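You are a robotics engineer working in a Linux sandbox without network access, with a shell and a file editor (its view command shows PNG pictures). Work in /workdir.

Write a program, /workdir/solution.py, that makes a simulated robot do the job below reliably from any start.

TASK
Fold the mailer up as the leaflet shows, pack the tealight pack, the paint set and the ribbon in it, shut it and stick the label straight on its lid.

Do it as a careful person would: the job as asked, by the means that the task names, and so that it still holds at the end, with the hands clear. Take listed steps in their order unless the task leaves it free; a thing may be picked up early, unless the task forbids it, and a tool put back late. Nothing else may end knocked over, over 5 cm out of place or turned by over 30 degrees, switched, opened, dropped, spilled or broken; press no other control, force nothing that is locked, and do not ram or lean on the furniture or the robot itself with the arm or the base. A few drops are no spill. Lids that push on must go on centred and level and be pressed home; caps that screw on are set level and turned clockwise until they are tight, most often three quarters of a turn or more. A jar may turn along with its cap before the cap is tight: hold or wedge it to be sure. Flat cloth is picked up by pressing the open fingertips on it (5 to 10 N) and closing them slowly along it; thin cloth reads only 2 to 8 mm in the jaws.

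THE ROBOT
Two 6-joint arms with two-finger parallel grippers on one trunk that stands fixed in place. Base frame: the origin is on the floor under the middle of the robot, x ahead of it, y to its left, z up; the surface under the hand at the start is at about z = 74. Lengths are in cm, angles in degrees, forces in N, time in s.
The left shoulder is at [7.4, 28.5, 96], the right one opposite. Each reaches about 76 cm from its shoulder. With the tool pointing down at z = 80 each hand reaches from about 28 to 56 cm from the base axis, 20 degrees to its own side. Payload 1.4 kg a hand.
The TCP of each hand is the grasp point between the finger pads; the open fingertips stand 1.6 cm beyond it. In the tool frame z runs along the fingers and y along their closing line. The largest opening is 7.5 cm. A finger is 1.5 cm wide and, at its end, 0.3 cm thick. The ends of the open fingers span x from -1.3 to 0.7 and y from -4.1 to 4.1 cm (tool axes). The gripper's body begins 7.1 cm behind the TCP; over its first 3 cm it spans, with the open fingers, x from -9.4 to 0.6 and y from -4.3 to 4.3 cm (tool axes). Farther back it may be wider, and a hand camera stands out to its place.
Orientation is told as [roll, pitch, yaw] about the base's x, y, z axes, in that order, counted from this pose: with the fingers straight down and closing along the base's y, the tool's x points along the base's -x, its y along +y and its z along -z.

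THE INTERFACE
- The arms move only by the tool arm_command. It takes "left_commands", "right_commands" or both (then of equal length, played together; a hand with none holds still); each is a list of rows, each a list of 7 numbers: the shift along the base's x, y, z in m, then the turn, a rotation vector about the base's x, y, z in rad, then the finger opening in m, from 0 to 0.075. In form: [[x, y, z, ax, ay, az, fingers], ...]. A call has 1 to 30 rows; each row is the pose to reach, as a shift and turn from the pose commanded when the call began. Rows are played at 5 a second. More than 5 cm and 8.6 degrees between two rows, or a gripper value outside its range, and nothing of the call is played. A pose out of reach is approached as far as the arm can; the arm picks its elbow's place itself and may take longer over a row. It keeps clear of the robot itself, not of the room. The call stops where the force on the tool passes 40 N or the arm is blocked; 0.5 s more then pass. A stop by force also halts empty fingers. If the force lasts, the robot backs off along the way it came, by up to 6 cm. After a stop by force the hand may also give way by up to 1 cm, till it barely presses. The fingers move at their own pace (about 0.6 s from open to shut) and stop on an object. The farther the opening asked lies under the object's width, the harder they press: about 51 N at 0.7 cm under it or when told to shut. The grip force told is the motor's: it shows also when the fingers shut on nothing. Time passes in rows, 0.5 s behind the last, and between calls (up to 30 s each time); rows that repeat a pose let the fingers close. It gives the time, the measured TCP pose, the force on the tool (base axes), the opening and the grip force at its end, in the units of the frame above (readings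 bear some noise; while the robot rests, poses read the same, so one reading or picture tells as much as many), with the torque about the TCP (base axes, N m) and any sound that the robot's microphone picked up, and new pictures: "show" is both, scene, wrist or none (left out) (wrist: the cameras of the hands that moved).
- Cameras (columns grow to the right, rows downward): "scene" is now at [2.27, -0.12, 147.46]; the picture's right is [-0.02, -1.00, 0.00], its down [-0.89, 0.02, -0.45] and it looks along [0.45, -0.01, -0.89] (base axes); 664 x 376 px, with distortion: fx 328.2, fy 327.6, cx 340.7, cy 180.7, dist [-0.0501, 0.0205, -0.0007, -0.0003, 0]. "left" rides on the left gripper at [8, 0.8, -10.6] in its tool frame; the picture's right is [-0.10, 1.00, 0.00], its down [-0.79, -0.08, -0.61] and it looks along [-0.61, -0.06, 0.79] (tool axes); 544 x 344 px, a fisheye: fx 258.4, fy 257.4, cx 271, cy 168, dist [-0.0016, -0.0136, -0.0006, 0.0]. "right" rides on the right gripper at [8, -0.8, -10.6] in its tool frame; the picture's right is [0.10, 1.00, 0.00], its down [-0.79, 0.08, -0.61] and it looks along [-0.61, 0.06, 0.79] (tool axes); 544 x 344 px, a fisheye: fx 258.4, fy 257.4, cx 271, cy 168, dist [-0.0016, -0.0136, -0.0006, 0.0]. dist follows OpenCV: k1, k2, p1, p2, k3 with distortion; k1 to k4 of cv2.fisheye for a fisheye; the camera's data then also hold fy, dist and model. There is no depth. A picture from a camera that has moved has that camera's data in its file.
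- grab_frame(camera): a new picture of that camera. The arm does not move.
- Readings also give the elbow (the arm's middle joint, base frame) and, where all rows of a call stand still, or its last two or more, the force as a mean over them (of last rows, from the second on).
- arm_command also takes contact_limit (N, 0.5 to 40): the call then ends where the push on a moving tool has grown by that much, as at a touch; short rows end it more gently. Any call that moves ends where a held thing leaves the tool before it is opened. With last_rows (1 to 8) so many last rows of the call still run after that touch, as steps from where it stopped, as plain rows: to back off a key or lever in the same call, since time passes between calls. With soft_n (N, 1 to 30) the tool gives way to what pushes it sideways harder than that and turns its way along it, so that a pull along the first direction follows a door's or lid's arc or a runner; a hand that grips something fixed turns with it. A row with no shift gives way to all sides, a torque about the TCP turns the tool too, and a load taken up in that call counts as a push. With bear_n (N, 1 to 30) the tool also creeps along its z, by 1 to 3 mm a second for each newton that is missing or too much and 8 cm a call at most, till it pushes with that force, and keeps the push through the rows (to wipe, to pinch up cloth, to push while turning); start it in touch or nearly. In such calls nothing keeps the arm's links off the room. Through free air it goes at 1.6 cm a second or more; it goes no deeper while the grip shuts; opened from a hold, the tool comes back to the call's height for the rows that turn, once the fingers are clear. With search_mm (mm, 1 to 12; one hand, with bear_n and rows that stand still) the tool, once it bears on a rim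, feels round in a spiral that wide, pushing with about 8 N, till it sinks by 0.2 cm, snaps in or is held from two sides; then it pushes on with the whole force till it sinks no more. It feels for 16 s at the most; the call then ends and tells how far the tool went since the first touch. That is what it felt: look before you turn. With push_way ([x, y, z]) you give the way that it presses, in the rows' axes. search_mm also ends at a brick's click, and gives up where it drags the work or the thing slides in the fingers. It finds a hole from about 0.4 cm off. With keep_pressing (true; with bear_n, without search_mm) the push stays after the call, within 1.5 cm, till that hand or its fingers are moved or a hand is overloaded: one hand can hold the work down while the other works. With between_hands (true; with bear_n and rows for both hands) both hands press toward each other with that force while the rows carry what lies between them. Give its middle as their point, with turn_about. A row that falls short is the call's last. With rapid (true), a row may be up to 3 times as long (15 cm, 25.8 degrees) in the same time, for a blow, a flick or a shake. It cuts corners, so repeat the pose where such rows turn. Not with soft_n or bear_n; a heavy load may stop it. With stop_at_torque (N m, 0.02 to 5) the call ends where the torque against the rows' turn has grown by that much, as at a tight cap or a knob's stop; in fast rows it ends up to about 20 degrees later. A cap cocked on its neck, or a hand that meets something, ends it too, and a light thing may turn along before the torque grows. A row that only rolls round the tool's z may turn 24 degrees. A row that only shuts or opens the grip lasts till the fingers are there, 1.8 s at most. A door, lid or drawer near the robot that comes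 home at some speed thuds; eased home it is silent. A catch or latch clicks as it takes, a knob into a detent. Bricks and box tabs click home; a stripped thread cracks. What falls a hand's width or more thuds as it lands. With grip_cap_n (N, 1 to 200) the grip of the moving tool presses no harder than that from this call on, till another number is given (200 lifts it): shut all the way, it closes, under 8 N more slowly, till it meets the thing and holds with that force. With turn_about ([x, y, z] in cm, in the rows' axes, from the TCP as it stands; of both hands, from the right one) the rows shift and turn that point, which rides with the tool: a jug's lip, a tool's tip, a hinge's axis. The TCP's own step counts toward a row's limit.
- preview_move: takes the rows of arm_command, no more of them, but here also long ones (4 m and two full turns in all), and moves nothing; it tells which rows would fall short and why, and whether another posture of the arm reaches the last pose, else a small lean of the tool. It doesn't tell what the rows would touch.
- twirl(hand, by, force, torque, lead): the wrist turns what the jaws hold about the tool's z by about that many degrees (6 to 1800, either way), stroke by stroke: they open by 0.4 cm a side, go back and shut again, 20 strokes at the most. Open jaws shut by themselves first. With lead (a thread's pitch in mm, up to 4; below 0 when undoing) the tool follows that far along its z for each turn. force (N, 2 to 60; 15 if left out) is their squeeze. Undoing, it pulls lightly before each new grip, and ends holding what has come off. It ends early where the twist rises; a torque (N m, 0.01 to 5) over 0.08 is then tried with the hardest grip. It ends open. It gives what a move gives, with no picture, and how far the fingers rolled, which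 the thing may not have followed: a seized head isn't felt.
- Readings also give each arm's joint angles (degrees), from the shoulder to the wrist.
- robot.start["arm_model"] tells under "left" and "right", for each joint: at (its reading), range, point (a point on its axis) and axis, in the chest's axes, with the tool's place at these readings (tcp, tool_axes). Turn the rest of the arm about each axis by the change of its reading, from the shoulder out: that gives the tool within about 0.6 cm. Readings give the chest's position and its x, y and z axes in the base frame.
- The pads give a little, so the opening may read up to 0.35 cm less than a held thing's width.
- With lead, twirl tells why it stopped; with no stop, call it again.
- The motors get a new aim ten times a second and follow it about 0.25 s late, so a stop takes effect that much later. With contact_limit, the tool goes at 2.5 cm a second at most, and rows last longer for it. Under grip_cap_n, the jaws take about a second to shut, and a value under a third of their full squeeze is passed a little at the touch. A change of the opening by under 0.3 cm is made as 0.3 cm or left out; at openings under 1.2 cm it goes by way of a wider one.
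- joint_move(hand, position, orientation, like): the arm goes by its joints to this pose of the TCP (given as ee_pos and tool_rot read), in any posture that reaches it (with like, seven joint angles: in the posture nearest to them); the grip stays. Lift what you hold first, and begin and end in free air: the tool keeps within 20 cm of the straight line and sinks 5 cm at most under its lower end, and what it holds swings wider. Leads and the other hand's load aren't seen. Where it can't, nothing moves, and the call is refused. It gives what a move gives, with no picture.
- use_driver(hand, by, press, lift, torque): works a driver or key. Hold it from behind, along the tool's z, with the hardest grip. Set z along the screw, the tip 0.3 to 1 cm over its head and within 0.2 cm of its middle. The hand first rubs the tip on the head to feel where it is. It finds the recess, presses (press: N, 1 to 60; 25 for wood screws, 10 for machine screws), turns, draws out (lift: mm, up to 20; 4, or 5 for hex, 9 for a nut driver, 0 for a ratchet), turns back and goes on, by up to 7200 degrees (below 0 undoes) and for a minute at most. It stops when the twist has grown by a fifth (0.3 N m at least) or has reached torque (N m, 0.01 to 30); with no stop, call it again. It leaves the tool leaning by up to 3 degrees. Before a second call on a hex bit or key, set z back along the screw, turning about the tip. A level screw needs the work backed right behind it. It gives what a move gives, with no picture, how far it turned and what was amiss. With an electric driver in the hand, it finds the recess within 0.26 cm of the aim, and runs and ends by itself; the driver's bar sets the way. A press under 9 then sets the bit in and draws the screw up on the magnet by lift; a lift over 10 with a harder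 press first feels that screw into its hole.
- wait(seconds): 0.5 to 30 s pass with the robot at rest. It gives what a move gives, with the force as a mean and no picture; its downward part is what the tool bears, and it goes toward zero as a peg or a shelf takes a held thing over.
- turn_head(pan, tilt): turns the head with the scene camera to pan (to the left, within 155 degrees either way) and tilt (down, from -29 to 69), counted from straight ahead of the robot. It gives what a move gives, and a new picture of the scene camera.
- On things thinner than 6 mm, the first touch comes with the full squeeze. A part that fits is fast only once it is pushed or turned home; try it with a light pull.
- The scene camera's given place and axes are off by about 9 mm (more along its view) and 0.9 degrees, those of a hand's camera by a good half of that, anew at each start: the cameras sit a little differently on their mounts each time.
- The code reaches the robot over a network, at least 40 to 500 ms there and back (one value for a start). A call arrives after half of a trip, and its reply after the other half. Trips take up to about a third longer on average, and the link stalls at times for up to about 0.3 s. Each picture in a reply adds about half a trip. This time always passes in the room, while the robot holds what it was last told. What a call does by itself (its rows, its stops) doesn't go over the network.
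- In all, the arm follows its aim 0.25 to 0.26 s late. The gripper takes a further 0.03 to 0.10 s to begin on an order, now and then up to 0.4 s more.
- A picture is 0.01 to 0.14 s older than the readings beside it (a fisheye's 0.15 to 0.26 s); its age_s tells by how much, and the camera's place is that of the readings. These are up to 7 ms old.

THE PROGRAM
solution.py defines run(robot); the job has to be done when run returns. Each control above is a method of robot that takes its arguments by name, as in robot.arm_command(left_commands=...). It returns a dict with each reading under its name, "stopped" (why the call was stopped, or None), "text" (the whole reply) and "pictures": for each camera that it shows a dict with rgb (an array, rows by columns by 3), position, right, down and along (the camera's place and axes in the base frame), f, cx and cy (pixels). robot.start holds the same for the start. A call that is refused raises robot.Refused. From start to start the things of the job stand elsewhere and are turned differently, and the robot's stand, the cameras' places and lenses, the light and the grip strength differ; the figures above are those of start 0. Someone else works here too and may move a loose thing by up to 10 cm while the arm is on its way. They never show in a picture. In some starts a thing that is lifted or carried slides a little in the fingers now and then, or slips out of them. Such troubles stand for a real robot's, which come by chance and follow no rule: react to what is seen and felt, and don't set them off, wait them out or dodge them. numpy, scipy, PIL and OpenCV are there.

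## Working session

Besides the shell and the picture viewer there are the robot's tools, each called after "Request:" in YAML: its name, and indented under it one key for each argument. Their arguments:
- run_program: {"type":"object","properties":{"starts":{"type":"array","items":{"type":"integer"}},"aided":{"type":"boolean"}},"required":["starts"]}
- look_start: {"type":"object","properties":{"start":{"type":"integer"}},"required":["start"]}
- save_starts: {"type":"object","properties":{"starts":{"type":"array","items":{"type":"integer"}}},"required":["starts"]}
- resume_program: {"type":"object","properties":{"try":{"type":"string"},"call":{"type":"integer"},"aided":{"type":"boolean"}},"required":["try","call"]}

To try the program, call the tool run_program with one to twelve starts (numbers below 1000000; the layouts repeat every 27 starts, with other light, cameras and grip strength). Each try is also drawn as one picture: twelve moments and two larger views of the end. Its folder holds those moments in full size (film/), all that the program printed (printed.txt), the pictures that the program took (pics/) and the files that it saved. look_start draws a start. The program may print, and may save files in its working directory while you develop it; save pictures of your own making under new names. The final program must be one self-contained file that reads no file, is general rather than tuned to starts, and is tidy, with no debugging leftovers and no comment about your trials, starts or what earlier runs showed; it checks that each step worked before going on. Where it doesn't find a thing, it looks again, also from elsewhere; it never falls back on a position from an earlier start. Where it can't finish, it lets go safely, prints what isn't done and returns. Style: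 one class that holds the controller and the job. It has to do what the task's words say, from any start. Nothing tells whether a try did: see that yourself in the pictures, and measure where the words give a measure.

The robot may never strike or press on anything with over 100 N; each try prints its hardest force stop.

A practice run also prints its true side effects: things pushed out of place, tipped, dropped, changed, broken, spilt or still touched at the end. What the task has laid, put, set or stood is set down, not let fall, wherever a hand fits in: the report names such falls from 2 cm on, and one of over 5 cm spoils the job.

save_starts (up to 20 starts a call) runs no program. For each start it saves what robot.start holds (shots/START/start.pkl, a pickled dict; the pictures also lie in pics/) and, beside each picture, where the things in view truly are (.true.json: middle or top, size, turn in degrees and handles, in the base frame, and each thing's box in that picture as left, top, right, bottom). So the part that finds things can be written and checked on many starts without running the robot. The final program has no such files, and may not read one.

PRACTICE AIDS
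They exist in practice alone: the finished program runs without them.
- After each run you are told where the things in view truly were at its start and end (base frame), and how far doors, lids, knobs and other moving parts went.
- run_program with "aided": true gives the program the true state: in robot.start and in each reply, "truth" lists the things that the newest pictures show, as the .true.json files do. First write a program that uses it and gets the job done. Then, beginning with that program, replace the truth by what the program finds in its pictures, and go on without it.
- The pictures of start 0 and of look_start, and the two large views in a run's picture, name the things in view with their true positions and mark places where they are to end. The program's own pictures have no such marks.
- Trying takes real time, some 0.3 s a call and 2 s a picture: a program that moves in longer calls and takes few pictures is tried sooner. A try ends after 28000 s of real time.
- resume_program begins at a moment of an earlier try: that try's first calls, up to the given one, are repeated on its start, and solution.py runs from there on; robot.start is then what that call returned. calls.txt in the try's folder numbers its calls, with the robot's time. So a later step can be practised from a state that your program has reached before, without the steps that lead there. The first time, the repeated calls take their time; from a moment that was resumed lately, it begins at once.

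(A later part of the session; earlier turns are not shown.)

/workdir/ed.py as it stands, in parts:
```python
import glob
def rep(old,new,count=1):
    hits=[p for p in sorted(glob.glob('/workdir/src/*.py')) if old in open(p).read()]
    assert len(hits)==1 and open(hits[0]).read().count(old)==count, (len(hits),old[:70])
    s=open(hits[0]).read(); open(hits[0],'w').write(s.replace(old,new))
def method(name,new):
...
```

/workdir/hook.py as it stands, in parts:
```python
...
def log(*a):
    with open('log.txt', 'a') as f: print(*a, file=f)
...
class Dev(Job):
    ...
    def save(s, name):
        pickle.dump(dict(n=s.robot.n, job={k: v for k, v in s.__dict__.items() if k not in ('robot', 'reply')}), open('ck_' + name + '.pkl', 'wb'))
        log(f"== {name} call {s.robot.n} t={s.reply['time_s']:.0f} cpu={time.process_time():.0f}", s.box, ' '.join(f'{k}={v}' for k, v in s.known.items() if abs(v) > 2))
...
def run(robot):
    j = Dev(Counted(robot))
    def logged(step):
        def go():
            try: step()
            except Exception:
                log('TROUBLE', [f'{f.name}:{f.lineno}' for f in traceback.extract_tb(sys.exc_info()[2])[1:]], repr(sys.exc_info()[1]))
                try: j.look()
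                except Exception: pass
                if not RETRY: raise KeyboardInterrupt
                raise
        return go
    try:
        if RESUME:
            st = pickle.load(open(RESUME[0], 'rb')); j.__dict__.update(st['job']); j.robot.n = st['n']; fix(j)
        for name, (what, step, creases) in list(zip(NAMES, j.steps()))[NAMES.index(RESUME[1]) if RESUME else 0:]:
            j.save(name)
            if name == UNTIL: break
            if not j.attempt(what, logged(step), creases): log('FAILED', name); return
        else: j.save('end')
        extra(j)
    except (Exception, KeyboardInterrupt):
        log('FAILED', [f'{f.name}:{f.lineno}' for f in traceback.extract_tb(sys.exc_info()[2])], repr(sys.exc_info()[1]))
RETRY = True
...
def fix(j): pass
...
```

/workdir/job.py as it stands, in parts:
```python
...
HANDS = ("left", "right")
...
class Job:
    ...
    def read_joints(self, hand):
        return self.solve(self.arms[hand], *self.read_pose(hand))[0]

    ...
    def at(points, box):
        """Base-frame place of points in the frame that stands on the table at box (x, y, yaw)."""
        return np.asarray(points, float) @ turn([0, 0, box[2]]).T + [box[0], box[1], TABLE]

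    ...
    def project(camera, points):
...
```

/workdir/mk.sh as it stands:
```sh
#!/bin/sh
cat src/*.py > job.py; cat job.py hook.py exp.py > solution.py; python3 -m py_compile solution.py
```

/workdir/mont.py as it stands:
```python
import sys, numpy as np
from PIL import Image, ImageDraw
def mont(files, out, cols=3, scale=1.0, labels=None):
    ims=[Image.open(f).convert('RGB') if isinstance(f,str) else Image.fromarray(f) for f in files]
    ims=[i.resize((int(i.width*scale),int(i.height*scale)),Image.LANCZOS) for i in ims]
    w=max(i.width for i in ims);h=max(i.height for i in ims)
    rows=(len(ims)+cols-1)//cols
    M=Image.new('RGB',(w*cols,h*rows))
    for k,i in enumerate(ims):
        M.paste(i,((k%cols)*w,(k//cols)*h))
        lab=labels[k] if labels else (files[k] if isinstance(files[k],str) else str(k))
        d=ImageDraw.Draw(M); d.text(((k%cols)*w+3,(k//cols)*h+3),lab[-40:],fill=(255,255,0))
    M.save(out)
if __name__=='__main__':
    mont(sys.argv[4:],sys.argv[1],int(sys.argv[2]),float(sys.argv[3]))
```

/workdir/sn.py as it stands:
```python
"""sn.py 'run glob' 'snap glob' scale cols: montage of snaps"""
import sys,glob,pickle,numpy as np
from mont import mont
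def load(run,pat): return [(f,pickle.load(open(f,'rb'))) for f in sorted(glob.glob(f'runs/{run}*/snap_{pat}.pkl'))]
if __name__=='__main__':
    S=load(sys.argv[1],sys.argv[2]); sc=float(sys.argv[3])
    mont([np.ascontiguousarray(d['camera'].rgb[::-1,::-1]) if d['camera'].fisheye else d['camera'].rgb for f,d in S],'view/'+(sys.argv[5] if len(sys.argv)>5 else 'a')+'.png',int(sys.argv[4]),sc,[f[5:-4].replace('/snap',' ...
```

```bash
cd /workdir; for s in 0 2 9 14; do echo "#### $s"; awk '/^== back /,/^== rside/' runs/101_start$s/log.txt | cut -c1-175; done
```

```text
#### 0
== back call 191 t=294 cpu=13 [40.07  4.    0.1 ] F=90 rfe=95
[194] hold_front:996   | d[-0.0,-0.2,-0] L[-5.8,6.0,3.2]F[1,0,10]g0.2/51
[196] fold_back:1040  F=80 | d[0.3,-0.2,1] L[-6.0,5.7,3.4]F[0,-1,2]g0.2/52
    fit 2 moved [ 0.23 -0.03  1.21] err [-0.07  0.16  0.11] {} 152 0
[199] fold_back:1043  lo=2 lt=13 li=7 | d[0.6,1.2,1] tilt22 L[-5.8,7.9,6.8]F[-1,-1,5]g0.2/51 R[18.0,-16.9,9.1]F[-1,0,1]g0.0/39
[201] fold_back:1044   | d[0.6,1.2,1] tilt22 R[21.0,-5.8,5.1]F[-2,-1,1]g0.0/39
[203] fold_back:1045  rw=8 F=92 L=8 lt=1 li=1 B=12 | d[-0.8,1.4,2] tilt5 L[-7.1,7.3,3.1]F[-1,5,16]g0.2/51 R[21.3,-6.0,5.0]F[0,-1,0]g0.0/39
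[205] fold_back:1047  rw=1 L=0 B=93 | d[-1.0,1.2,0] L[-6.9,7.2,3.2]F[0,2,15]g0.2/51 R[5.0,-6.1,9.9]F[6,0,2]g0.0/40
[207] fold_back:1048  rbe=-5 F=56 B=139 lo=0 | d[-0.5,0.6,-0] L[-8.1,6.8,2.8]F[-12,7,22]g0.2/51 R[1.0,-5.7,4.3]F[4,-3,7]g0.0/39
[209] fold_back:1051  rbe=-15 B=144 L=-7 | d[-0.5,0.6,-0] R[0.6,-5.8,3.7]F[5,-4,12]g0.0/40
[211] fold_back:1051  rbe=-25 B=148 L=-12 | d[-0.5,0.6,-0] R[0.2,-5.9,3.2]F[5,-4,20]g0.0/39
[213] fold_back:1051  rbe=-36 B=151 L=-17 | d[-0.5,0.6,-0] R[-0.2,-6.0,2.8]F[5,-5,23]g0.0/39
[215] fold_back:1051  rbe=-66 rw=-3 B=160 L=-33 | d[-0.5,0.6,-0] R[-0.6,-6.0,1.7]F[5,-3,26]g0.0/39
[217] fold_back:1055  rbe=-79 B=163 L=-37 | d[-0.5,0.6,-0] R[-0.6,-6.0,1.6]F[5,-4,26]g0.0/39
[219] fold_back:1056  F=89 rw=-1 rbe=-43 B=95 lbe=-43 L=-17 | d[-0.0,0.1,-1] R[10.5,-15.3,12.3]F[0,1,0]g0.0/39 L[-5.9,6.4,3.2]F[0,-1,11]g0.2/51
    fit 2 moved [-0.07  0.29 -0.5 ] err [-0.04  0.14  0.18] {'lid': -12, 'left_back_ear': -33, 'right_back_ear': -44} 189 1
== rbe call 220 t=340 cpu=14 [39.95  4.35 -0.28] lbe=-43 B=95 L=-17 F=89 rbe=-43 rfe=95
[223] hold_front:996   | d[0.1,-0.1,-0] L[-5.8,6.1,3.2]F[0,0,11]g0.2/51
[225] fold_back_ear:1092   | d[0.1,-0.1,-0] R[7.7,-21.0,13.5]F[1,0,0]g0.0/40
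    fit 2 moved [ 0.   -0.01  0.01] err [-0.05  0.13  0.25] {'lid': -12} 190 1
[228] fold_back_ear:1093  rbe=79 | d[-0.1,-0.0,-0] R[1.9,-10.6,2.4]F[1,-1,-1]g0.0/39
[232] fold_back_ear:1095  rbe=40 | d[-0.1,-0.0,0] R[5.9,-13.6,3.4]F[-1,0,1]g0.0/40
[234] fold_back_ear:1096  rbe=166 B=82 | d[-0.1,-0.0,0] R[5.1,-5.5,3.8]F[-2,-1,1]g0.0/39
[236] fold_back_ear:1097  rbe=93 | d[-0.1,-0.0,0] R[-0.3,-15.9,10.1]F[1,1,-1]g0.0/40
    fit 2 moved [-0.03  0.12  0.4 ] err [0.03 0.15 0.08] {'lid': -37} 155 1
== straight call 237 t=369 cpu=14 [39.91  4.46  0.2 ] lbe=-43 B=82 L=-17 F=90 rbe=93 rfe=95
[240] hold_front:996   | d[-0.1,-0.1,-0] L[-5.8,6.0,3.2]F[1,-1,11]g0.2/51
[242] straighten_back:1109  rw=-15 F=91 L=-8 B=92 | d[-0.1,-0.1,-0] R[5.5,-8.5,11.4]F[-1,-1,1]g0.9/2
[244] straighten_back:1111  rw=-5 | d[0.1,0.1,1] R[6.6,-18.1,12.8]F[-1,1,0]g5.5/0
    fit 2 moved [0.11 0.14 1.  ] err [-0.04  0.09 -0.04] {'lid': -14} 216 0
== rside call 245 t=383 cpu=15 [40.05  4.59  1.21] lbe=-43 B=92 L=-8 F=90 rbe=93 rfe=95 rw=-5
#### 2
== back call 207 t=232 cpu=11 [39.72 -0.77  0.43] rfe=93 F=90
[210] hold_front:996   | d[-0.0,0.1,-0] L[-5.9,6.6,2.4]F[0,0,17]g0.2/54
[212] fold_back:1040  F=78 | d[-0.0,0.6,1] L[-6.1,6.9,3.0]F[0,0,-1]g0.2/54
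    fit 2 moved [0.11 0.56 0.86] err [ 0.12 -0.06 -0.06] {} 188 0
[215] fold_back:1043  F=80 lo=2 lt=13 li=9 | d[-0.7,0.7,-0] tilt25 L[-6.5,7.8,6.4]F[0,0,1]g0.2/54 R[18.4,-16.9,9.0]F[0,0,1]g0.0/41
[217] fold_back:1044   | d[-0.7,0.7,-0] tilt25 R[21.1,-6.1,5.3]F[-2,0,1]g0.0/41
[219] fold_back:1045  rw=10 F=92 L=8 lt=1 li=1 | d[-0.5,1.4,1] tilt7 L[-7.0,7.7,2.4]F[0,3,20]g0.2/54 R[21.3,-6.2,4.7]F[-1,-1,-1]g0.0/41
[221] fold_back:1047  rw=1 L=0 B=95 | d[-0.8,1.3,-1] L[-6.8,7.6,2.4]F[2,4,19]g0.2/54 R[4.9,-6.0,9.6]F[5,0,1]g0.0/41
[223] fold_back:1048  rbe=-4 F=54 B=139 lo=0 | d[-0.5,0.9,-2] L[-7.6,7.5,2.0]F[-9,7,20]g0.2/54 R[0.8,-5.4,4.2]F[5,0,4]g0.0/41
[225] fold_back:1051  rbe=-15 B=144 L=-5 | d[-0.5,0.9,-2] R[0.3,-5.4,3.7]F[6,-1,12]g0.0/41
[227] fold_back:1051  rbe=-23 B=147 L=-10 | d[-0.5,0.9,-2] R[-0.0,-5.4,3.2]F[5,-2,16]g0.0/41
[229] fold_back:1051  rbe=-32 B=150 L=-14 | d[-0.5,0.9,-2] R[-0.3,-5.4,2.8]F[6,-3,23]g0.0/42
[231] fold_back:1051  rbe=-46 rw=-2 B=154 L=-19 | d[-0.5,0.9,-2] R[-0.6,-5.5,2.1]F[5,-2,26]g0.0/41
[233] fold_back:1055  rbe=-77 B=162 L=-35 | d[-0.5,0.9,-2] R[-0.8,-5.5,1.5]F[6,-1,23]g0.0/41
[235] fold_back:1056  F=91 rbe=-40 B=94 lbe=-40 | d[-0.7,0.8,-1] R[10.3,-15.3,12.5]F[-1,0,1]g0.0/40 L[-6.6,7.4,2.5]F[2,1,17]g0.2/54
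    fit 2 moved [-0.7   0.65 -1.4 ] err [ 0.02 -0.11 -0.31] {'lid': -13, 'left_back_ear': -33, 'right_back_ear': -42} 246 1
== rbe call 236 t=267 cpu=11 [39.14  0.42 -0.04] rfe=93 F=91 rbe=-40 B=94 lbe=-40 L=-35
[239] hold_front:995  B=92 L=-15 | d[-0.9,0.0,1] tilt3 L[-6.4,6.4,3.4]F[0,-1,-1]g0.2/54
[241] hold_front:995   | d[-1.3,1.4,1] tilt3 L[-6.8,7.8,3.4]F[2,1,-1]g0.2/54
[249] hold_front:995  lo=2 | d[-1.8,0.3,0] tilt2 L[-7.2,6.9,2.7]F[-1,1,12]g0.2/54
    fit 2 moved [-1.47  0.24  0.97] err [ 0.3  -0.09  0.69] {} 190 4
[252] hold_front:995   | d[-0.9,0.5,-1] tilt3 L[-6.2,7.1,3.4]F[0,-1,-1]g0.2/54
[254] hold_front:995   | d[-1.6,0.4,-1] tilt2 L[-6.8,7.1,3.2]F[-2,0,4]g0.2/54
[262] hold_front:995  B=90 | d[0.1,-0.3,-1] tilt2 L[-5.1,6.5,2.8]F[-1,0,8]g0.2/54
    fit 2 moved [ 0.48 -0.27 -0.15] err [0.36 0.   0.72] {} 185 2
[265] hold_front:996   | d[-0.4,-0.0,-1] tilt2 L[-5.8,6.8,2.7]F[0,-1,12]g0.2/54
[267] fold_back_ear:1092   | d[-0.4,-0.0,-1] tilt2 R[7.9,-21.0,13.8]F[1,-1,-1]g0.0/40
    fit 2 moved [-0.06 -0.05 -0.02] err [ 0.3  -0.05  0.7 ] {'lid': -19} 222 2
[270] fold_back_ear:1093  rbe=-33 | d[-0.5,0.0,-2] tilt2 R[1.7,-10.3,2.5]F[1,0,0]g0.0/41
[274] fold_back_ear:1095   | d[-0.4,0.0,-1] tilt2 R[5.8,-13.7,3.2]F[-1,0,1]g0.0/41
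[276] fold_back_ear:1096  B=83 | d[-0.2,0.1,-1] tilt2 R[5.4,-5.4,3.9]F[-2,-1,1]g0.0/41
[278] fold_back_ear:1097   | d[-0.2,0.1,-1] tilt2 R[-0.1,-15.8,10.1]F[1,1,-1]g0.0/41
    fit 2 moved [0.   0.16 0.11] err [0.2  0.01 0.82] {'lid': -32} 212 34
== straight call 279 t=308 cpu=12 [39.92 -1.16 -0.05] rfe=93 F=92 rbe=-33 B=83 lbe=-40 L=-14
    fit 2 moved [-0.01  0.02  0.03] err [0.19 0.03 0.84] {} 206 32
[282] hold_front:996   | d[-0.2,-0.0,-1] tilt2 L[-5.7,6.6,2.7]F[0,1,12]g0.2/54
[284] straighten_back:1109  rw=-18 L=-13 B=97 | d[-0.2,-0.0,-1] tilt2 R[4.8,-8.3,11.0]F[1,-1,-1]g0.9/1
[286] straighten_back:1111  rw=-7 B=94 | d[-0.2,-0.0,-1] tilt2 R[6.7,-17.9,12.9]F[1,0,-1]g5.5/0
    fit 2 moved [-0.02 -0.01 -0.08] err [0.17 0.02 0.77] {'lid': -11} 228 31
== rside call 287 t=319 cpu=13 [39.89 -1.15 -0.1 ] rfe=93 F=92 rbe=-33 B=94 lbe=-40 L=-13 rw=-7
#### 9
== back call 171 t=182 cpu=11 [38.93  0.8   0.61] rfe=93 F=92
[174] hold_front:996   | d[-0.1,-0.1,0] L[-5.8,7.7,2.6]F[0,2,25]g0.2/54
[176] fold_back:1040  F=80 | d[0.1,-0.1,1] L[-5.9,7.6,3.0]F[0,-1,1]g0.2/54
[179] fold_back:1043  F=82 lo=2 lt=13 li=7 | d[0.2,1.7,2] tilt23 L[-6.0,9.8,6.0]F[0,0,3]g0.2/54 R[18.1,-16.8,9.2]F[-2,1,0]g0.0/38
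[181] fold_back:1044   | d[0.2,1.7,2] tilt23 R[21.1,-5.9,5.1]F[-1,-1,1]g0.0/38
[183] fold_back:1045  rw=36 F=92 L=4 lt=1 li=1 B=9 | d[1.9,1.1,5] tilt8 L[-5.0,8.3,2.5]F[-4,5,23]g0.2/54 R[21.3,-5.9,5.0]F[1,0,-1]g0.0/38
[185] fold_back:1047  rw=18 L=-5 | d[1.4,0.7,1] tilt2 L[-4.8,8.3,2.6]F[0,6,26]g0.2/54 R[6.5,-7.5,9.3]F[8,-5,0]g0.0/38
[187] fold_back:1048  rbe=-5 B=139 L=1 F=53 lo=0 | d[0.1,0.4,-0] L[-7.2,8.3,2.2]F[-14,6,26]g0.2/54 R[1.3,-5.2,4.6]F[5,-1,6]g0.0/38
[189] fold_back:1051  rbe=-14 B=144 L=-4 | d[0.2,0.4,-0] R[1.2,-5.1,3.7]F[5,0,10]g0.0/38
[191] fold_back:1051  rbe=-23 B=147 L=-9 | d[0.2,0.4,-0] R[0.7,-5.2,3.1]F[5,-2,19]g0.0/38
[193] fold_back:1051  rbe=-32 rw=16 B=150 L=-13 | d[0.2,0.4,-0] R[0.5,-5.2,2.7]F[6,-3,22]g0.0/38
[195] fold_back:1051  rbe=-43 rw=8 B=153 L=-18 | d[0.2,0.4,-0] R[0.2,-5.3,2.1]F[6,-2,26]g0.0/38
[197] fold_back:1055  rbe=-75 B=162 L=-35 | d[0.2,0.4,-0] R[0.0,-5.3,1.6]F[7,-1,23]g0.0/38
[199] fold_back:1056  rw=13 F=92 rbe=-39 lbe=-39 B=93 | d[0.5,0.4,1] R[10.4,-15.4,12.1]F[-1,0,0]g0.0/38 L[-5.3,8.0,2.8]F[-1,3,26]g0.2/54
    fit 2 moved [0.58 0.38 1.1 ] err [ 0.05 -0.02 -0.33] {'lid': -13, 'left_back_ear': -33, 'right_back_ear': -40} 224 2
== rbe call 200 t=216 cpu=11 [39.55  1.09  1.02] lbe=-39 rfe=94 B=93 L=-35 F=92 rbe=-39 rw=13
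[203] hold_front:996   | d[-0.0,0.0,0] L[-5.7,7.7,2.8]F[-2,3,25]g0.2/54
[205] fold_back_ear:1092   | d[-0.0,0.0,0] R[7.7,-20.9,13.5]F[-2,1,0]g0.0/38
    fit 2 moved [0.05 0.03 0.13] err [ 0.09 -0.01 -0.16] {'lid': -12} 227 1
[208] fold_back_ear:1093  rbe=78 | d[-0.1,0.0,1] R[1.9,-10.6,2.5]F[1,-1,-1]g0.0/38
[212] fold_back_ear:1095  rbe=38 | d[0.0,0.0,1] R[5.8,-13.6,3.5]F[-1,-1,0]g0.0/37
[214] fold_back_ear:1096  rbe=164 B=81 L=-14 | d[0.0,0.0,1] R[5.1,-5.5,3.7]F[-1,-2,0]g0.0/38
[216] fold_back_ear:1097  rbe=90 | d[0.0,0.0,1] R[-0.4,-15.7,10.2]F[1,2,0]g0.0/38
    fit 2 moved [ 0.1  -0.01  0.53] err [ 0.09 -0.02 -0.2 ] {'lid': -34} 237 0
== straight call 217 t=239 cpu=12 [39.69  1.09  1.72] lbe=-39 rfe=93 B=81 L=-14 F=92 rbe=90 rw=13
[220] hold_front:996   | d[-0.1,0.1,0] L[-5.7,7.8,2.8]F[-2,2,24]g0.2/54
[222] straighten_back:1109  rw=-16 L=-7 | d[-0.1,0.1,0] R[5.6,-8.3,11.1]F[0,-3,0]g0.9/2
[224] straighten_back:1111  rw=-2 B=92 | d[-0.1,0.1,0] R[6.7,-17.8,12.9]F[-1,1,0]g5.5/0
    fit 2 moved [-0.01  0.    0.02] err [ 0.07 -0.05 -0.21] {'lid': -10} 269 0
== rside call 225 t=249 cpu=12 [39.67  1.06  1.71] lbe=-39 rfe=93 B=92 L=-7 F=92 rbe=90
#### 14
== back call 216 t=234 cpu=13 [38.05  5.87  0.01] F=90 rfe=92
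[219] hold_front:996   | d[0.1,0.0,0] L[-5.6,6.3,3.2]F[1,1,13]g0.2/58
[221] fold_back:1040  F=79 | d[0.0,0.1,0] L[-6.4,6.1,3.5]F[0,-1,0]g0.2/58
[224] fold_back:1043  lo=3 lt=15 li=6 | d[0.3,1.5,1] tilt23 L[-6.1,8.4,6.8]F[-2,0,6]g0.2/58 R[17.9,-17.0,8.7]F[-1,0,0]g0.0/44
[226] fold_back:1044   | d[0.3,1.5,1] tilt23 R[21.2,-6.1,4.3]F[-2,-1,1]g0.0/45
[228] fold_back:1045  rw=21 F=92 L=7 lt=1 B=12 li=1 | d[0.5,1.1,2] tilt8 L[-5.8,7.1,3.2]F[-2,5,12]g0.2/58 R[21.2,-6.2,4.1]F[-2,-1,-1]g0.0/44
[230] fold_back:1047  rw=18 F=90 L=-3 lo=1 B=99 | d[0.1,0.4,-0] L[-5.6,6.7,3.3]F[-1,3,14]g0.2/58 R[5.2,-6.7,9.1]F[5,-2,2]g0.0/45
[232] fold_back:1048  rbe=-5 F=56 B=139 L=-1 | d[-0.3,0.3,-1] L[-7.8,6.6,2.7]F[-3,6,11]g0.2/58 R[0.9,-5.4,4.3]F[4,-1,6]g0.0/44
[234] fold_back:1051  rbe=-15 B=144 L=-8 | d[-0.3,0.3,-1] R[0.3,-5.4,3.6]F[7,-2,14]g0.0/45
[236] fold_back:1051  rbe=-24 B=148 L=-12 | d[-0.3,0.3,-1] R[-0.2,-5.5,3.0]F[6,-2,18]g0.0/44
[238] fold_back:1051  rbe=-33 B=150 L=-16 | d[-0.3,0.3,-1] R[-0.4,-5.5,2.7]F[7,-1,24]g0.0/44
[240] fold_back:1051  rbe=-46 rw=6 B=154 L=-21 | d[-0.3,0.3,-1] R[-0.8,-5.6,1.8]F[6,0,26]g0.0/45
[242] fold_back:1055  rbe=-77 B=162 L=-38 | d[-0.3,0.3,-1] R[-1.0,-5.6,1.4]F[8,1,24]g0.0/45
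[244] fold_back:1056  F=90 rw=13 rbe=-40 B=94 lbe=-40 | d[-0.2,0.2,-0] R[9.9,-15.7,11.5]F[0,1,-1]g0.0/44 L[-5.9,6.5,3.3]F[-2,1,12]g0.2/58
    fit 2 moved [-0.34  0.23 -0.12] err [-0.12  0.03  0.07] {'lid': -14, 'left_back_ear': -42, 'right_back_ear': -40} 239 0
== rbe call 245 t=268 cpu=14 [37.6   6.03  0.11] lbe=-40 F=90 B=94 L=-38 rfe=93 rbe=-40 rw=13
[248] hold_front:996   | d[0.1,-0.0,-0] L[-5.6,6.3,3.3]F[-2,0,12]g0.2/58
[250] fold_back_ear:1092   | d[0.1,-0.0,-0] R[7.1,-21.2,12.9]F[0,1,-1]g0.0/44
    fit 2 moved [0.   0.   0.01] err [-0.12  0.02  0.07] {'lid': -14} 247 1
[253] fold_back_ear:1093  rbe=-38 | d[-0.2,-0.1,-2] R[1.6,-10.7,1.7]F[1,0,-2]g0.0/45
[257] fold_back_ear:1095   | d[-0.2,-0.1,-1] R[5.7,-14.1,3.1]F[-1,0,0]g0.0/44
[259] fold_back_ear:1096  B=88 L=-16 | d[-0.1,-0.1,-1] R[4.8,-6.3,3.1]F[-1,-1,0]g0.0/45
[261] fold_back_ear:1097   | d[-0.1,-0.1,-1] R[-0.9,-16.6,9.3]F[0,1,-1]g0.0/44
    fit 2 moved [-0.25 -0.09 -1.35] err [-0.17  0.03 -0.14] {'lid': -21} 195 24
== straight call 262 t=291 cpu=14 [37.36  5.94 -1.24] lbe=-40 F=90 B=88 L=-16 rfe=92 rbe=-38 rw=13
    fit 2 moved [ 0.01  0.02 -0.01] err [-0.16  0.05 -0.15] {} 195 24
[265] hold_front:996   | d[0.2,-0.0,0] L[-5.5,6.2,3.3]F[-1,1,13]g0.2/58
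[267] straighten_back:1109  rw=-19 B=103 | d[0.2,-0.0,0] R[4.5,-8.9,10.5]F[1,0,0]g0.8/1
[269] straighten_back:1111  rw=-3 B=93 | d[0.2,-0.0,0] R[5.8,-18.3,12.2]F[0,0,-1]g5.5/0
    fit 2 moved [ 0.05 -0.07  0.16] err [-0.1  -0.02  0.02] {'lid': -14} 242 30
== rside call 270 t=301 cpu=15 [37.42  5.88 -1.09] lbe=-40 F=90 B=93 L=-16 rfe=92 rbe=-38 rw=-3
```

```bash
cd /workdir; python3 - <<'E'
s=open('hook.py').read()
s=s.replace("""            st = pickle.load(open(RESUME[0], 'rb')); j.__dict__.update(st['job']); j.robot.n = st['n']; fix(j)
""","""            import glob
            sts = [(p, pickle.load(open(p, 'rb'))) for p in glob.glob('/workdir/runs/%s*/ck_%s.pkl' % RESUME)]
            p, st = min(sts, key=lambda e: sum(abs(e[1]['job']['arms'][h].q - j.read_joints(h)).sum() for h in HANDS) if 'seen' not in e[1] else sum(abs(e[1]['seen'][h] - j.read_joints(h)).sum() for h in HANDS))
            log('resumed', p); j.__dict__.update(st['job']); j.robot.n = st['n']; fix(j)
""")
s=s.replace("pickle.dump(dict(n=s.robot.n, job=","pickle.dump(dict(n=s.robot.n, seen={h: s.read_joints(h) for h in HANDS}, job=")
open('hook.py','w').write(s)
E
cat > exp.py <<'E'
RESUME=('101_start2','rbe'); UNTIL='straight'; WATCH={'fold_back_ear':('scene',)}; RETRY=False
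E
./mk.sh; grep -n "^==" runs/101_start14/log.txt | cut -c1-200
```

```text
1:== find call 0 t=0 cpu=1 None 
24:== front call 57 t=65 cpu=9 [ 31.92  11.01 -10.28] 
78:== rfe call 178 t=200 cpu=12 [38.95  6.24 -1.11] F=60
90:== back call 216 t=234 cpu=13 [38.05  5.87  0.01] F=90 rfe=92
105:== rbe call 245 t=268 cpu=14 [37.6   6.03  0.11] lbe=-40 F=90 B=94 L=-38 rfe=93 rbe=-40 rw=13
114:== straight call 262 t=291 cpu=14 [37.36  5.94 -1.24] lbe=-40 F=90 B=88 L=-16 rfe=92 rbe=-38 rw=13
120:== rside call 270 t=301 cpu=15 [37.42  5.88 -1.09] lbe=-40 F=90 B=93 L=-16 rfe=92 rbe=-38 rw=-3
136:== change call 299 t=333 cpu=15 [38.16  6.52  1.26] li=4 lbe=-40 F=90 B=84 L=-16 rfe=90 ro=90 rbe=-61 rt=92 rw=-3 ri=88
152:== lfe call 332 t=361 cpu=16 [38.31  2.    1.41] lbe=-40 F=90 B=84 L=-16 rfe=90 ro=90 rbe=-64 rt=92 rw=-3 ri=89
157:== lbe call 342 t=375 cpu=16 [38.35  1.96  1.4 ] lfe=93 lbe=-40 F=90 B=84 L=-16 rfe=90 ro=90 rbe=-66 rt=92 rw=-3 ri=88
166:== lside call 359 t=399 cpu=17 [38.4   1.75  1.84] lfe=93 lbe=93 F=90 B=84 L=-16 rfe=90 ro=90 rbe=-66 rt=92 rw=-3 ri=88
181:== tea call 386 t=431 cpu=17 [39.02  1.53 -1.68] li=89 lt=91 lfe=90 lo=90 lbe=90 F=90 B=87 L=-16 rfe=90 ro=90 rbe=-70 rt=92 rw=-3 ri=89
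255:== pai call 559 t=586 cpu=27 [40.58 -0.88 -0.23] li=89 lt=91 lfe=90 lo=90 lbe=90 F=89 B=86 L=-16 rfe=90 ro=90 rbe=-65 rt=91 rw=-3 ri=88
279:== rib call 615 t=631 cpu=29 [40.6  -0.91 -0.26] li=89 lt=91 lfe=90 lo=90 lbe=90 F=89 B=86 L=-16 rfe=90 ro=90 rbe=-65 rt=91 rw=-3 ri=88
303:== flaps call 665 t=670 cpu=31 [40.56 -0.95 -0.28] li=89 lt=91 lfe=90 lo=90 lbe=90 F=89 B=86 L=-16 rfe=90 ro=90 rbe=-65 rt=91 rw=-3 ri=88
347:== shut call 750 t=747 cpu=32 [40.56 -0.93 -0.24] li=89 lt=91 lfe=90 lo=90 lbe=90 F=91 lw=13 B=89 L=4 rfe=90 T=81 ro=90 rbe=-68 rt=91 rw=93 ri=88
375:== label call 801 t=787 cpu=33 [38.82  1.12  2.13] li=85 lt=95 lfe=90 lo=90 lbe=90 F=89 lw=-10 B=91 L=66 rfe=90 T=104 ro=90 rbe=-68 rt=91 rw=93 ri=88
399:== end call 885 t=896 cpu=37 [36.66  1.44  3.65] li=85 lt=95 lfe=90 lo=90 lbe=90 F=89 lw=-16 B=91 L=74 rfe=90 T=101 ro=90 rbe=-70 rt=91 rw=92 ri=88
```

Request:
resume_program:
  try: "101_start2"
  call: 236
  aided: true

```text
start 2: the program ran to its end; ended at 321 s after 102 calls; force stops 0; side effects: parcel front is still touched; picture: runs/102_start2/film.png
truly, at the start (base frame, cm): mailer middle [42.1, -15.1, 74.1], turned -64.0 degrees; tealight pack middle [37.3, -41.8, 75.9], turned -108.0 degrees; mailer inside top [42.4, -14.9, 74.3], turned -64.0 degrees; paint set middle [45.7, -45.0, 75.9], turned -115.0 degrees; ribbon middle [54.1, -48.1, 75.8], turned -111.0 degrees; label middle [49.5, 26.0, 81.5], turned -90.0 degrees; mailer left inner wall middle [33.3, 2.8, 74.1], turned to 0.0 degrees (shut 90.0, open 0.0); mailer left wall top middle [34.8, -0.3, 74.1], turned to 0.0 degrees (shut 90.0, open 0.0); mailer left front ear middle [29.0, -8.1, 74.1], turned to -0.0 degrees (shut 90.0, open 0.0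); mailer left outer wall middle [36.4, -3.4, 74.1], turned to -0.0 degrees (shut 90.0, open 0.0); mailer left back ear middle [44.6, -0.5, 74.1], turned to 0.0 degrees (shut 90.0, open 0.0); mailer front wall middle [34.2, -19.0, 74.1], turned to 0.0 degrees (shut 90.0, open 0.0); mailer back wall middle [50.0, -11.2, 74.1], turned to -0.0 degrees (shut 90.0, open 0.0); mailer left lid wing middle [52.9, 2.5, 74.1], turned to 0.0 degrees (shut 90.0, open 0.0); project board middle [45.7, -45.0, 74.4], turned -111.0 degrees; mailer lid middle [57.7, -7.5, 74.1], turned to -0.0 degrees (shut 90.0, open 0.0)
truly, at the end (base frame, cm): mailer middle [40.0, -0.2, 74.2], turned -89.0 degrees; tealight pack middle [37.3, -41.8, 75.9], turned -108.0 degrees; mailer inside top [40.4, -0.2, 74.3], turned -89.0 degrees; paint set middle [45.7, -45.0, 75.9], turned -115.0 degrees; ribbon middle [54.1, -48.1, 75.8], turned -111.0 degrees; label middle [49.5, 26.0, 81.5], turned -90.0 degrees; mailer left front ear middle [34.1, 11.7, 77.2], turned to -1.0 degrees (shut 90.0, open 0.0); mailer front wall middle [34.3, -0.3, 77.3], turned to 90.1 degrees (shut 90.0, open 0.0); mailer left outer wall middle [39.8, 12.8, 74.2], turned to 0.6 degrees (shut 90.0, open 0.0); mailer right wall top middle [40.2, -16.7, 74.2], turned to 0.0 degrees (shut 90.0, open 0.0); mailer right front ear middle [36.9, -9.6, 77.2], turned to 92.6 degrees (shut 90.0, open 0.0); mailer right lid wing middle [49.0, -11.1, 85.4], turned to -1.0 degrees (shut 90.0, open 0.0); mailer left wall top middle [39.8, 16.3, 74.2], turned to 1.2 degrees (shut 90.0, open 0.0); mailer right inner wall middle [40.2, -20.1, 74.2], turned to -0.0 degrees (shut 90.0, open 0.0); mailer right back ear middle [43.7, -9.6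, 77.5], turned to 92.5 degrees (shut 90.0, open 0.0); mailer right outer wall middle [40.1, -13.2, 74.2], turned to -0.0 degrees (shut 90.0, open 0.0)
truly, parts that move: mailer left inner wall turns from 90 (shut) to 0 (open) degrees: 0 at the start, 0 to 8.9 on the way, 1.2 at the end; mailer left wall top turns from 90 (shut) to 0 (open) degrees: 0 at the start, 0 to 13.3 on the way, 1.2 at the end; mailer left front ear turns from 90 (shut) to 0 (open) degrees: -0 at the start, -1 to -0 on the way, -1 at the end; mailer left outer wall turns from 90 (shut) to 0 (open) degrees: -0 at the start, -0 to 2.7 on the way, 0.6 at the end; mailer left back ear turns from 90 (shut) to 0 (open) degrees: 0 at the start, -39.9 to 1.5 on the way, -39.9 at the end; mailer front wall turns from 90 (shut) to 0 (open) degrees: 0 at the start, 0 to 117.3 on the way, 90.1 at the end; mailer back wall turns from 90 (shut) to 0 (open) degrees: -0 at the start, -0.2 to 162.1 on the way, 81.1 at the end; mailer left lid wing turns from 90 (shut) to 0 (open) degrees: 0 at the start, 0 to 1.3 on the way, 1.3 at the end
```

```bash
cd /workdir; cut -c1-170 runs/102_start2/log.txt | head -34; python3 sn.py 102 '2[6-8]*fold_back_ear*' 1 3; ls runs/102_start2/*.pkl | head -20
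```

```text
resumed /workdir/runs/101_start2/ck_rbe.pkl
== rbe call 236 t=268 cpu=1 [39.14  0.42 -0.04] rfe=93 F=91 rbe=-40 B=94 lbe=-40 L=-35
[239] hold_front:995  B=92 | d[-0.9,0.0,1] tilt2 L[-6.5,6.4,3.3]F[0,-1,0]g0.2/54
[241] hold_front:995   | d[-1.3,1.4,1] tilt2 L[-6.9,7.8,3.3]F[0,1,-1]g0.2/54
[249] hold_front:995  B=90 | d[-0.3,1.1,1] L[-6.0,7.5,2.6]F[-1,3,11]g0.2/54
    fit 2 moved [-0.19  0.9   0.97] err [ 0.09 -0.23  0.12] {} 216 1
[252] hold_front:996   | d[-0.1,0.2,-0] L[-5.8,6.7,2.5]F[0,1,14]g0.2/54
[254] fold_back_ear:1092   | d[-0.1,0.2,-0] R[7.8,-20.9,13.3]F[-1,0,-1]g0.0/41
    fit 2 moved [-0.05  0.03 -0.12] err [ 0.04 -0.2  -0.  ] {'lid': -18} 248 2
[258] fold_back_ear:1093   | d[-0.0,0.2,0] R[10.9,-16.5,10.4]F[0,-1,0]g0.0/41
[261] fold_back_ear:1093   | d[-0.0,0.2,0] R[10.8,-14.1,4.0]F[0,0,1]g0.0/41
[264] fold_back_ear:1093   | d[-0.0,0.2,0] R[10.9,-13.1,1.5]F[0,0,2]g0.0/41
[267] fold_back_ear:1093  rbe=-19 | d[-0.1,0.2,0] R[8.2,-13.0,0.9]F[4,0,-1]g0.0/41
[270] fold_back_ear:1093  rbe=5 | d[-0.1,0.2,0] R[6.2,-13.4,0.9]F[0,0,0]g0.0/41
[273] fold_back_ear:1093  rbe=26 | d[-0.1,0.2,0] R[4.8,-13.3,1.4]F[2,0,-1]g0.0/41
[276] fold_back_ear:1093  rbe=41 | d[-0.1,0.2,0] R[3.4,-12.9,1.6]F[2,-1,-1]g0.0/41
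[279] fold_back_ear:1093  rbe=58 | d[-0.1,0.2,0] R[2.5,-12.0,2.0]F[3,-1,-1]g0.0/41
[282] fold_back_ear:1093  rbe=77 | d[-0.1,0.2,0] R[1.9,-10.6,2.3]F[1,-1,-2]g0.0/40
[285] fold_back_ear:1095  rbe=52 | d[-0.1,0.2,0] R[3.0,-12.2,2.1]F[-2,0,1]g0.0/41
[288] fold_back_ear:1095  rbe=38 | d[-0.1,0.2,0] R[4.7,-13.3,1.6]F[-2,1,1]g0.0/41
[291] fold_back_ear:1095   | d[-0.1,0.2,0] R[5.4,-15.9,9.2]F[-1,0,-1]g0.0/41
[294] fold_back_ear:1095   | d[-0.1,0.2,0] R[1.8,-17.9,10.3]F[1,0,0]g0.0/41
[297] fold_back_ear:1095   | d[-0.1,0.2,0] R[5.8,-13.4,3.3]F[-1,-2,1]g0.0/41
[300] fold_back_ear:1096  rbe=47 | d[-0.1,0.2,0] R[3.9,-13.0,3.3]F[2,-1,0]g0.0/41
[303] fold_back_ear:1096  rbe=60 | d[-0.1,0.2,0] R[2.9,-12.2,3.5]F[1,0,1]g0.0/41
[306] fold_back_ear:1096  rbe=71 | d[-0.1,0.2,0] R[2.4,-11.4,3.7]F[1,0,-2]g0.0/41
[309] fold_back_ear:1096  rbe=85 | d[-0.1,0.2,0] R[2.3,-10.3,4.0]F[-1,-3,1]g0.0/41
[312] fold_back_ear:1096  rbe=106 | d[-0.1,0.2,0] R[2.4,-9.0,4.0]F[-1,-1,0]g0.0/41
[315] fold_back_ear:1096  rbe=127 B=81 | d[-0.0,0.2,0] R[3.1,-7.4,4.1]F[-2,-2,1]g0.0/41
[318] fold_back_ear:1096  rbe=148 L=-14 | d[-0.0,0.2,0] R[4.0,-6.3,3.9]F[-1,-2,1]g0.0/41
[321] fold_back_ear:1096  rbe=168 | d[-0.0,0.2,0] R[5.1,-5.5,3.6]F[-1,-2,-1]g0.0/41
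[324] fold_back_ear:1097  rbe=124 | d[-0.0,0.2,0] R[2.5,-7.6,3.1]F[2,1,0]g0.0/41
[327] fold_back_ear:1097  rbe=101 | d[-0.0,0.2,0] R[1.8,-9.3,3.3]F[2,1,-1]g0.0/41
[330] fold_back_ear:1097  rbe=93 | d[-0.0,0.2,0] R[1.9,-11.1,3.4]F[1,1,-1]g0.0/42
runs/102_start2/ck_rbe.pkl
runs/102_start2/ck_straight.pkl
runs/102_start2/snap_237_hold_front_scene.pkl
runs/102_start2/snap_250_hold_front_scene.pkl
runs/102_start2/snap_255_fold_back_ear_scene.pkl
runs/102_start2/snap_256_fold_back_ear_scene.pkl
runs/102_start2/snap_259_fold_back_ear_scene.pkl
runs/102_start2/snap_262_fold_back_ear_scene.pkl
runs/102_start2/snap_265_fold_back_ear_scene.pkl
runs/102_start2/snap_268_fold_back_ear_scene.pkl
runs/102_start2/snap_271_fold_back_ear_scene.pkl
runs/102_start2/snap_274_fold_back_ear_scene.pkl
runs/102_start2/snap_277_fold_back_ear_scene.pkl
runs/102_start2/snap_280_fold_back_ear_scene.pkl
runs/102_start2/snap_283_fold_back_ear_scene.pkl
runs/102_start2/snap_286_fold_back_ear_scene.pkl
runs/102_start2/snap_289_fold_back_ear_scene.pkl
runs/102_start2/snap_292_fold_back_ear_scene.pkl
runs/102_start2/snap_295_fold_back_ear_scene.pkl
runs/102_start2/snap_298_fold_back_ear_scene.pkl
```

```bash
cd /workdir; ls runs/101_start9/snap_1[5-9]* runs/101_start9/snap_2[0-3]* | xargs -n1 basename | tr '\n' ' '; cat > t10.py <<'E'
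import pickle,glob,sys,numpy as np,cv2
from mont import mont
import job as J
def crop(f,r=70):
    d=pickle.load(open(f,'rb')); c=d['camera']; p=J.Job.project(c,J.Job.at([1,0,4],d['box'])).astype(int)
    im=np.pad(c.rgb,((100,100),(100,100),(0,0)))[p[1]+100-60:p[1]+100+55,p[0]+100-95:p[0]+100+95]
    return np.ascontiguousarray(im)
if __name__=='__main__':
    F=[f for a in sys.argv[3:] for f in sorted(glob.glob('runs/'+a.replace(':','/snap_')+'*scene.pkl'))]
    mont([crop(f) for f in F],'view/a.png',int(sys.argv[2]),float(sys.argv[1]),[f[5:-10].replace('/snap','').replace('start','') for f in F])
E
python3 t10.py 2.6 3 101_start9:16 101_start9:172 101_start9:200 101_start9:217 101_start2:279 101_start14:262
```

```text
snap_162_hold_front_scene.pkl snap_167_fold_front_ear_scene.pkl snap_172_hold_front_scene.pkl snap_177_fold_back_scene.pkl snap_200_fold_back_scene.pkl snap_201_hold_front_scene.pkl snap_206_fold_back_ear_scene.pkl snap_217_fold_back_ear_scene.pkl snap_218_hold_front_scene.pkl snap_225_straighten_back_scene.pkl snap_226_hold_front_scene.pkl snap_235_roll_side_scene.pkl 
```

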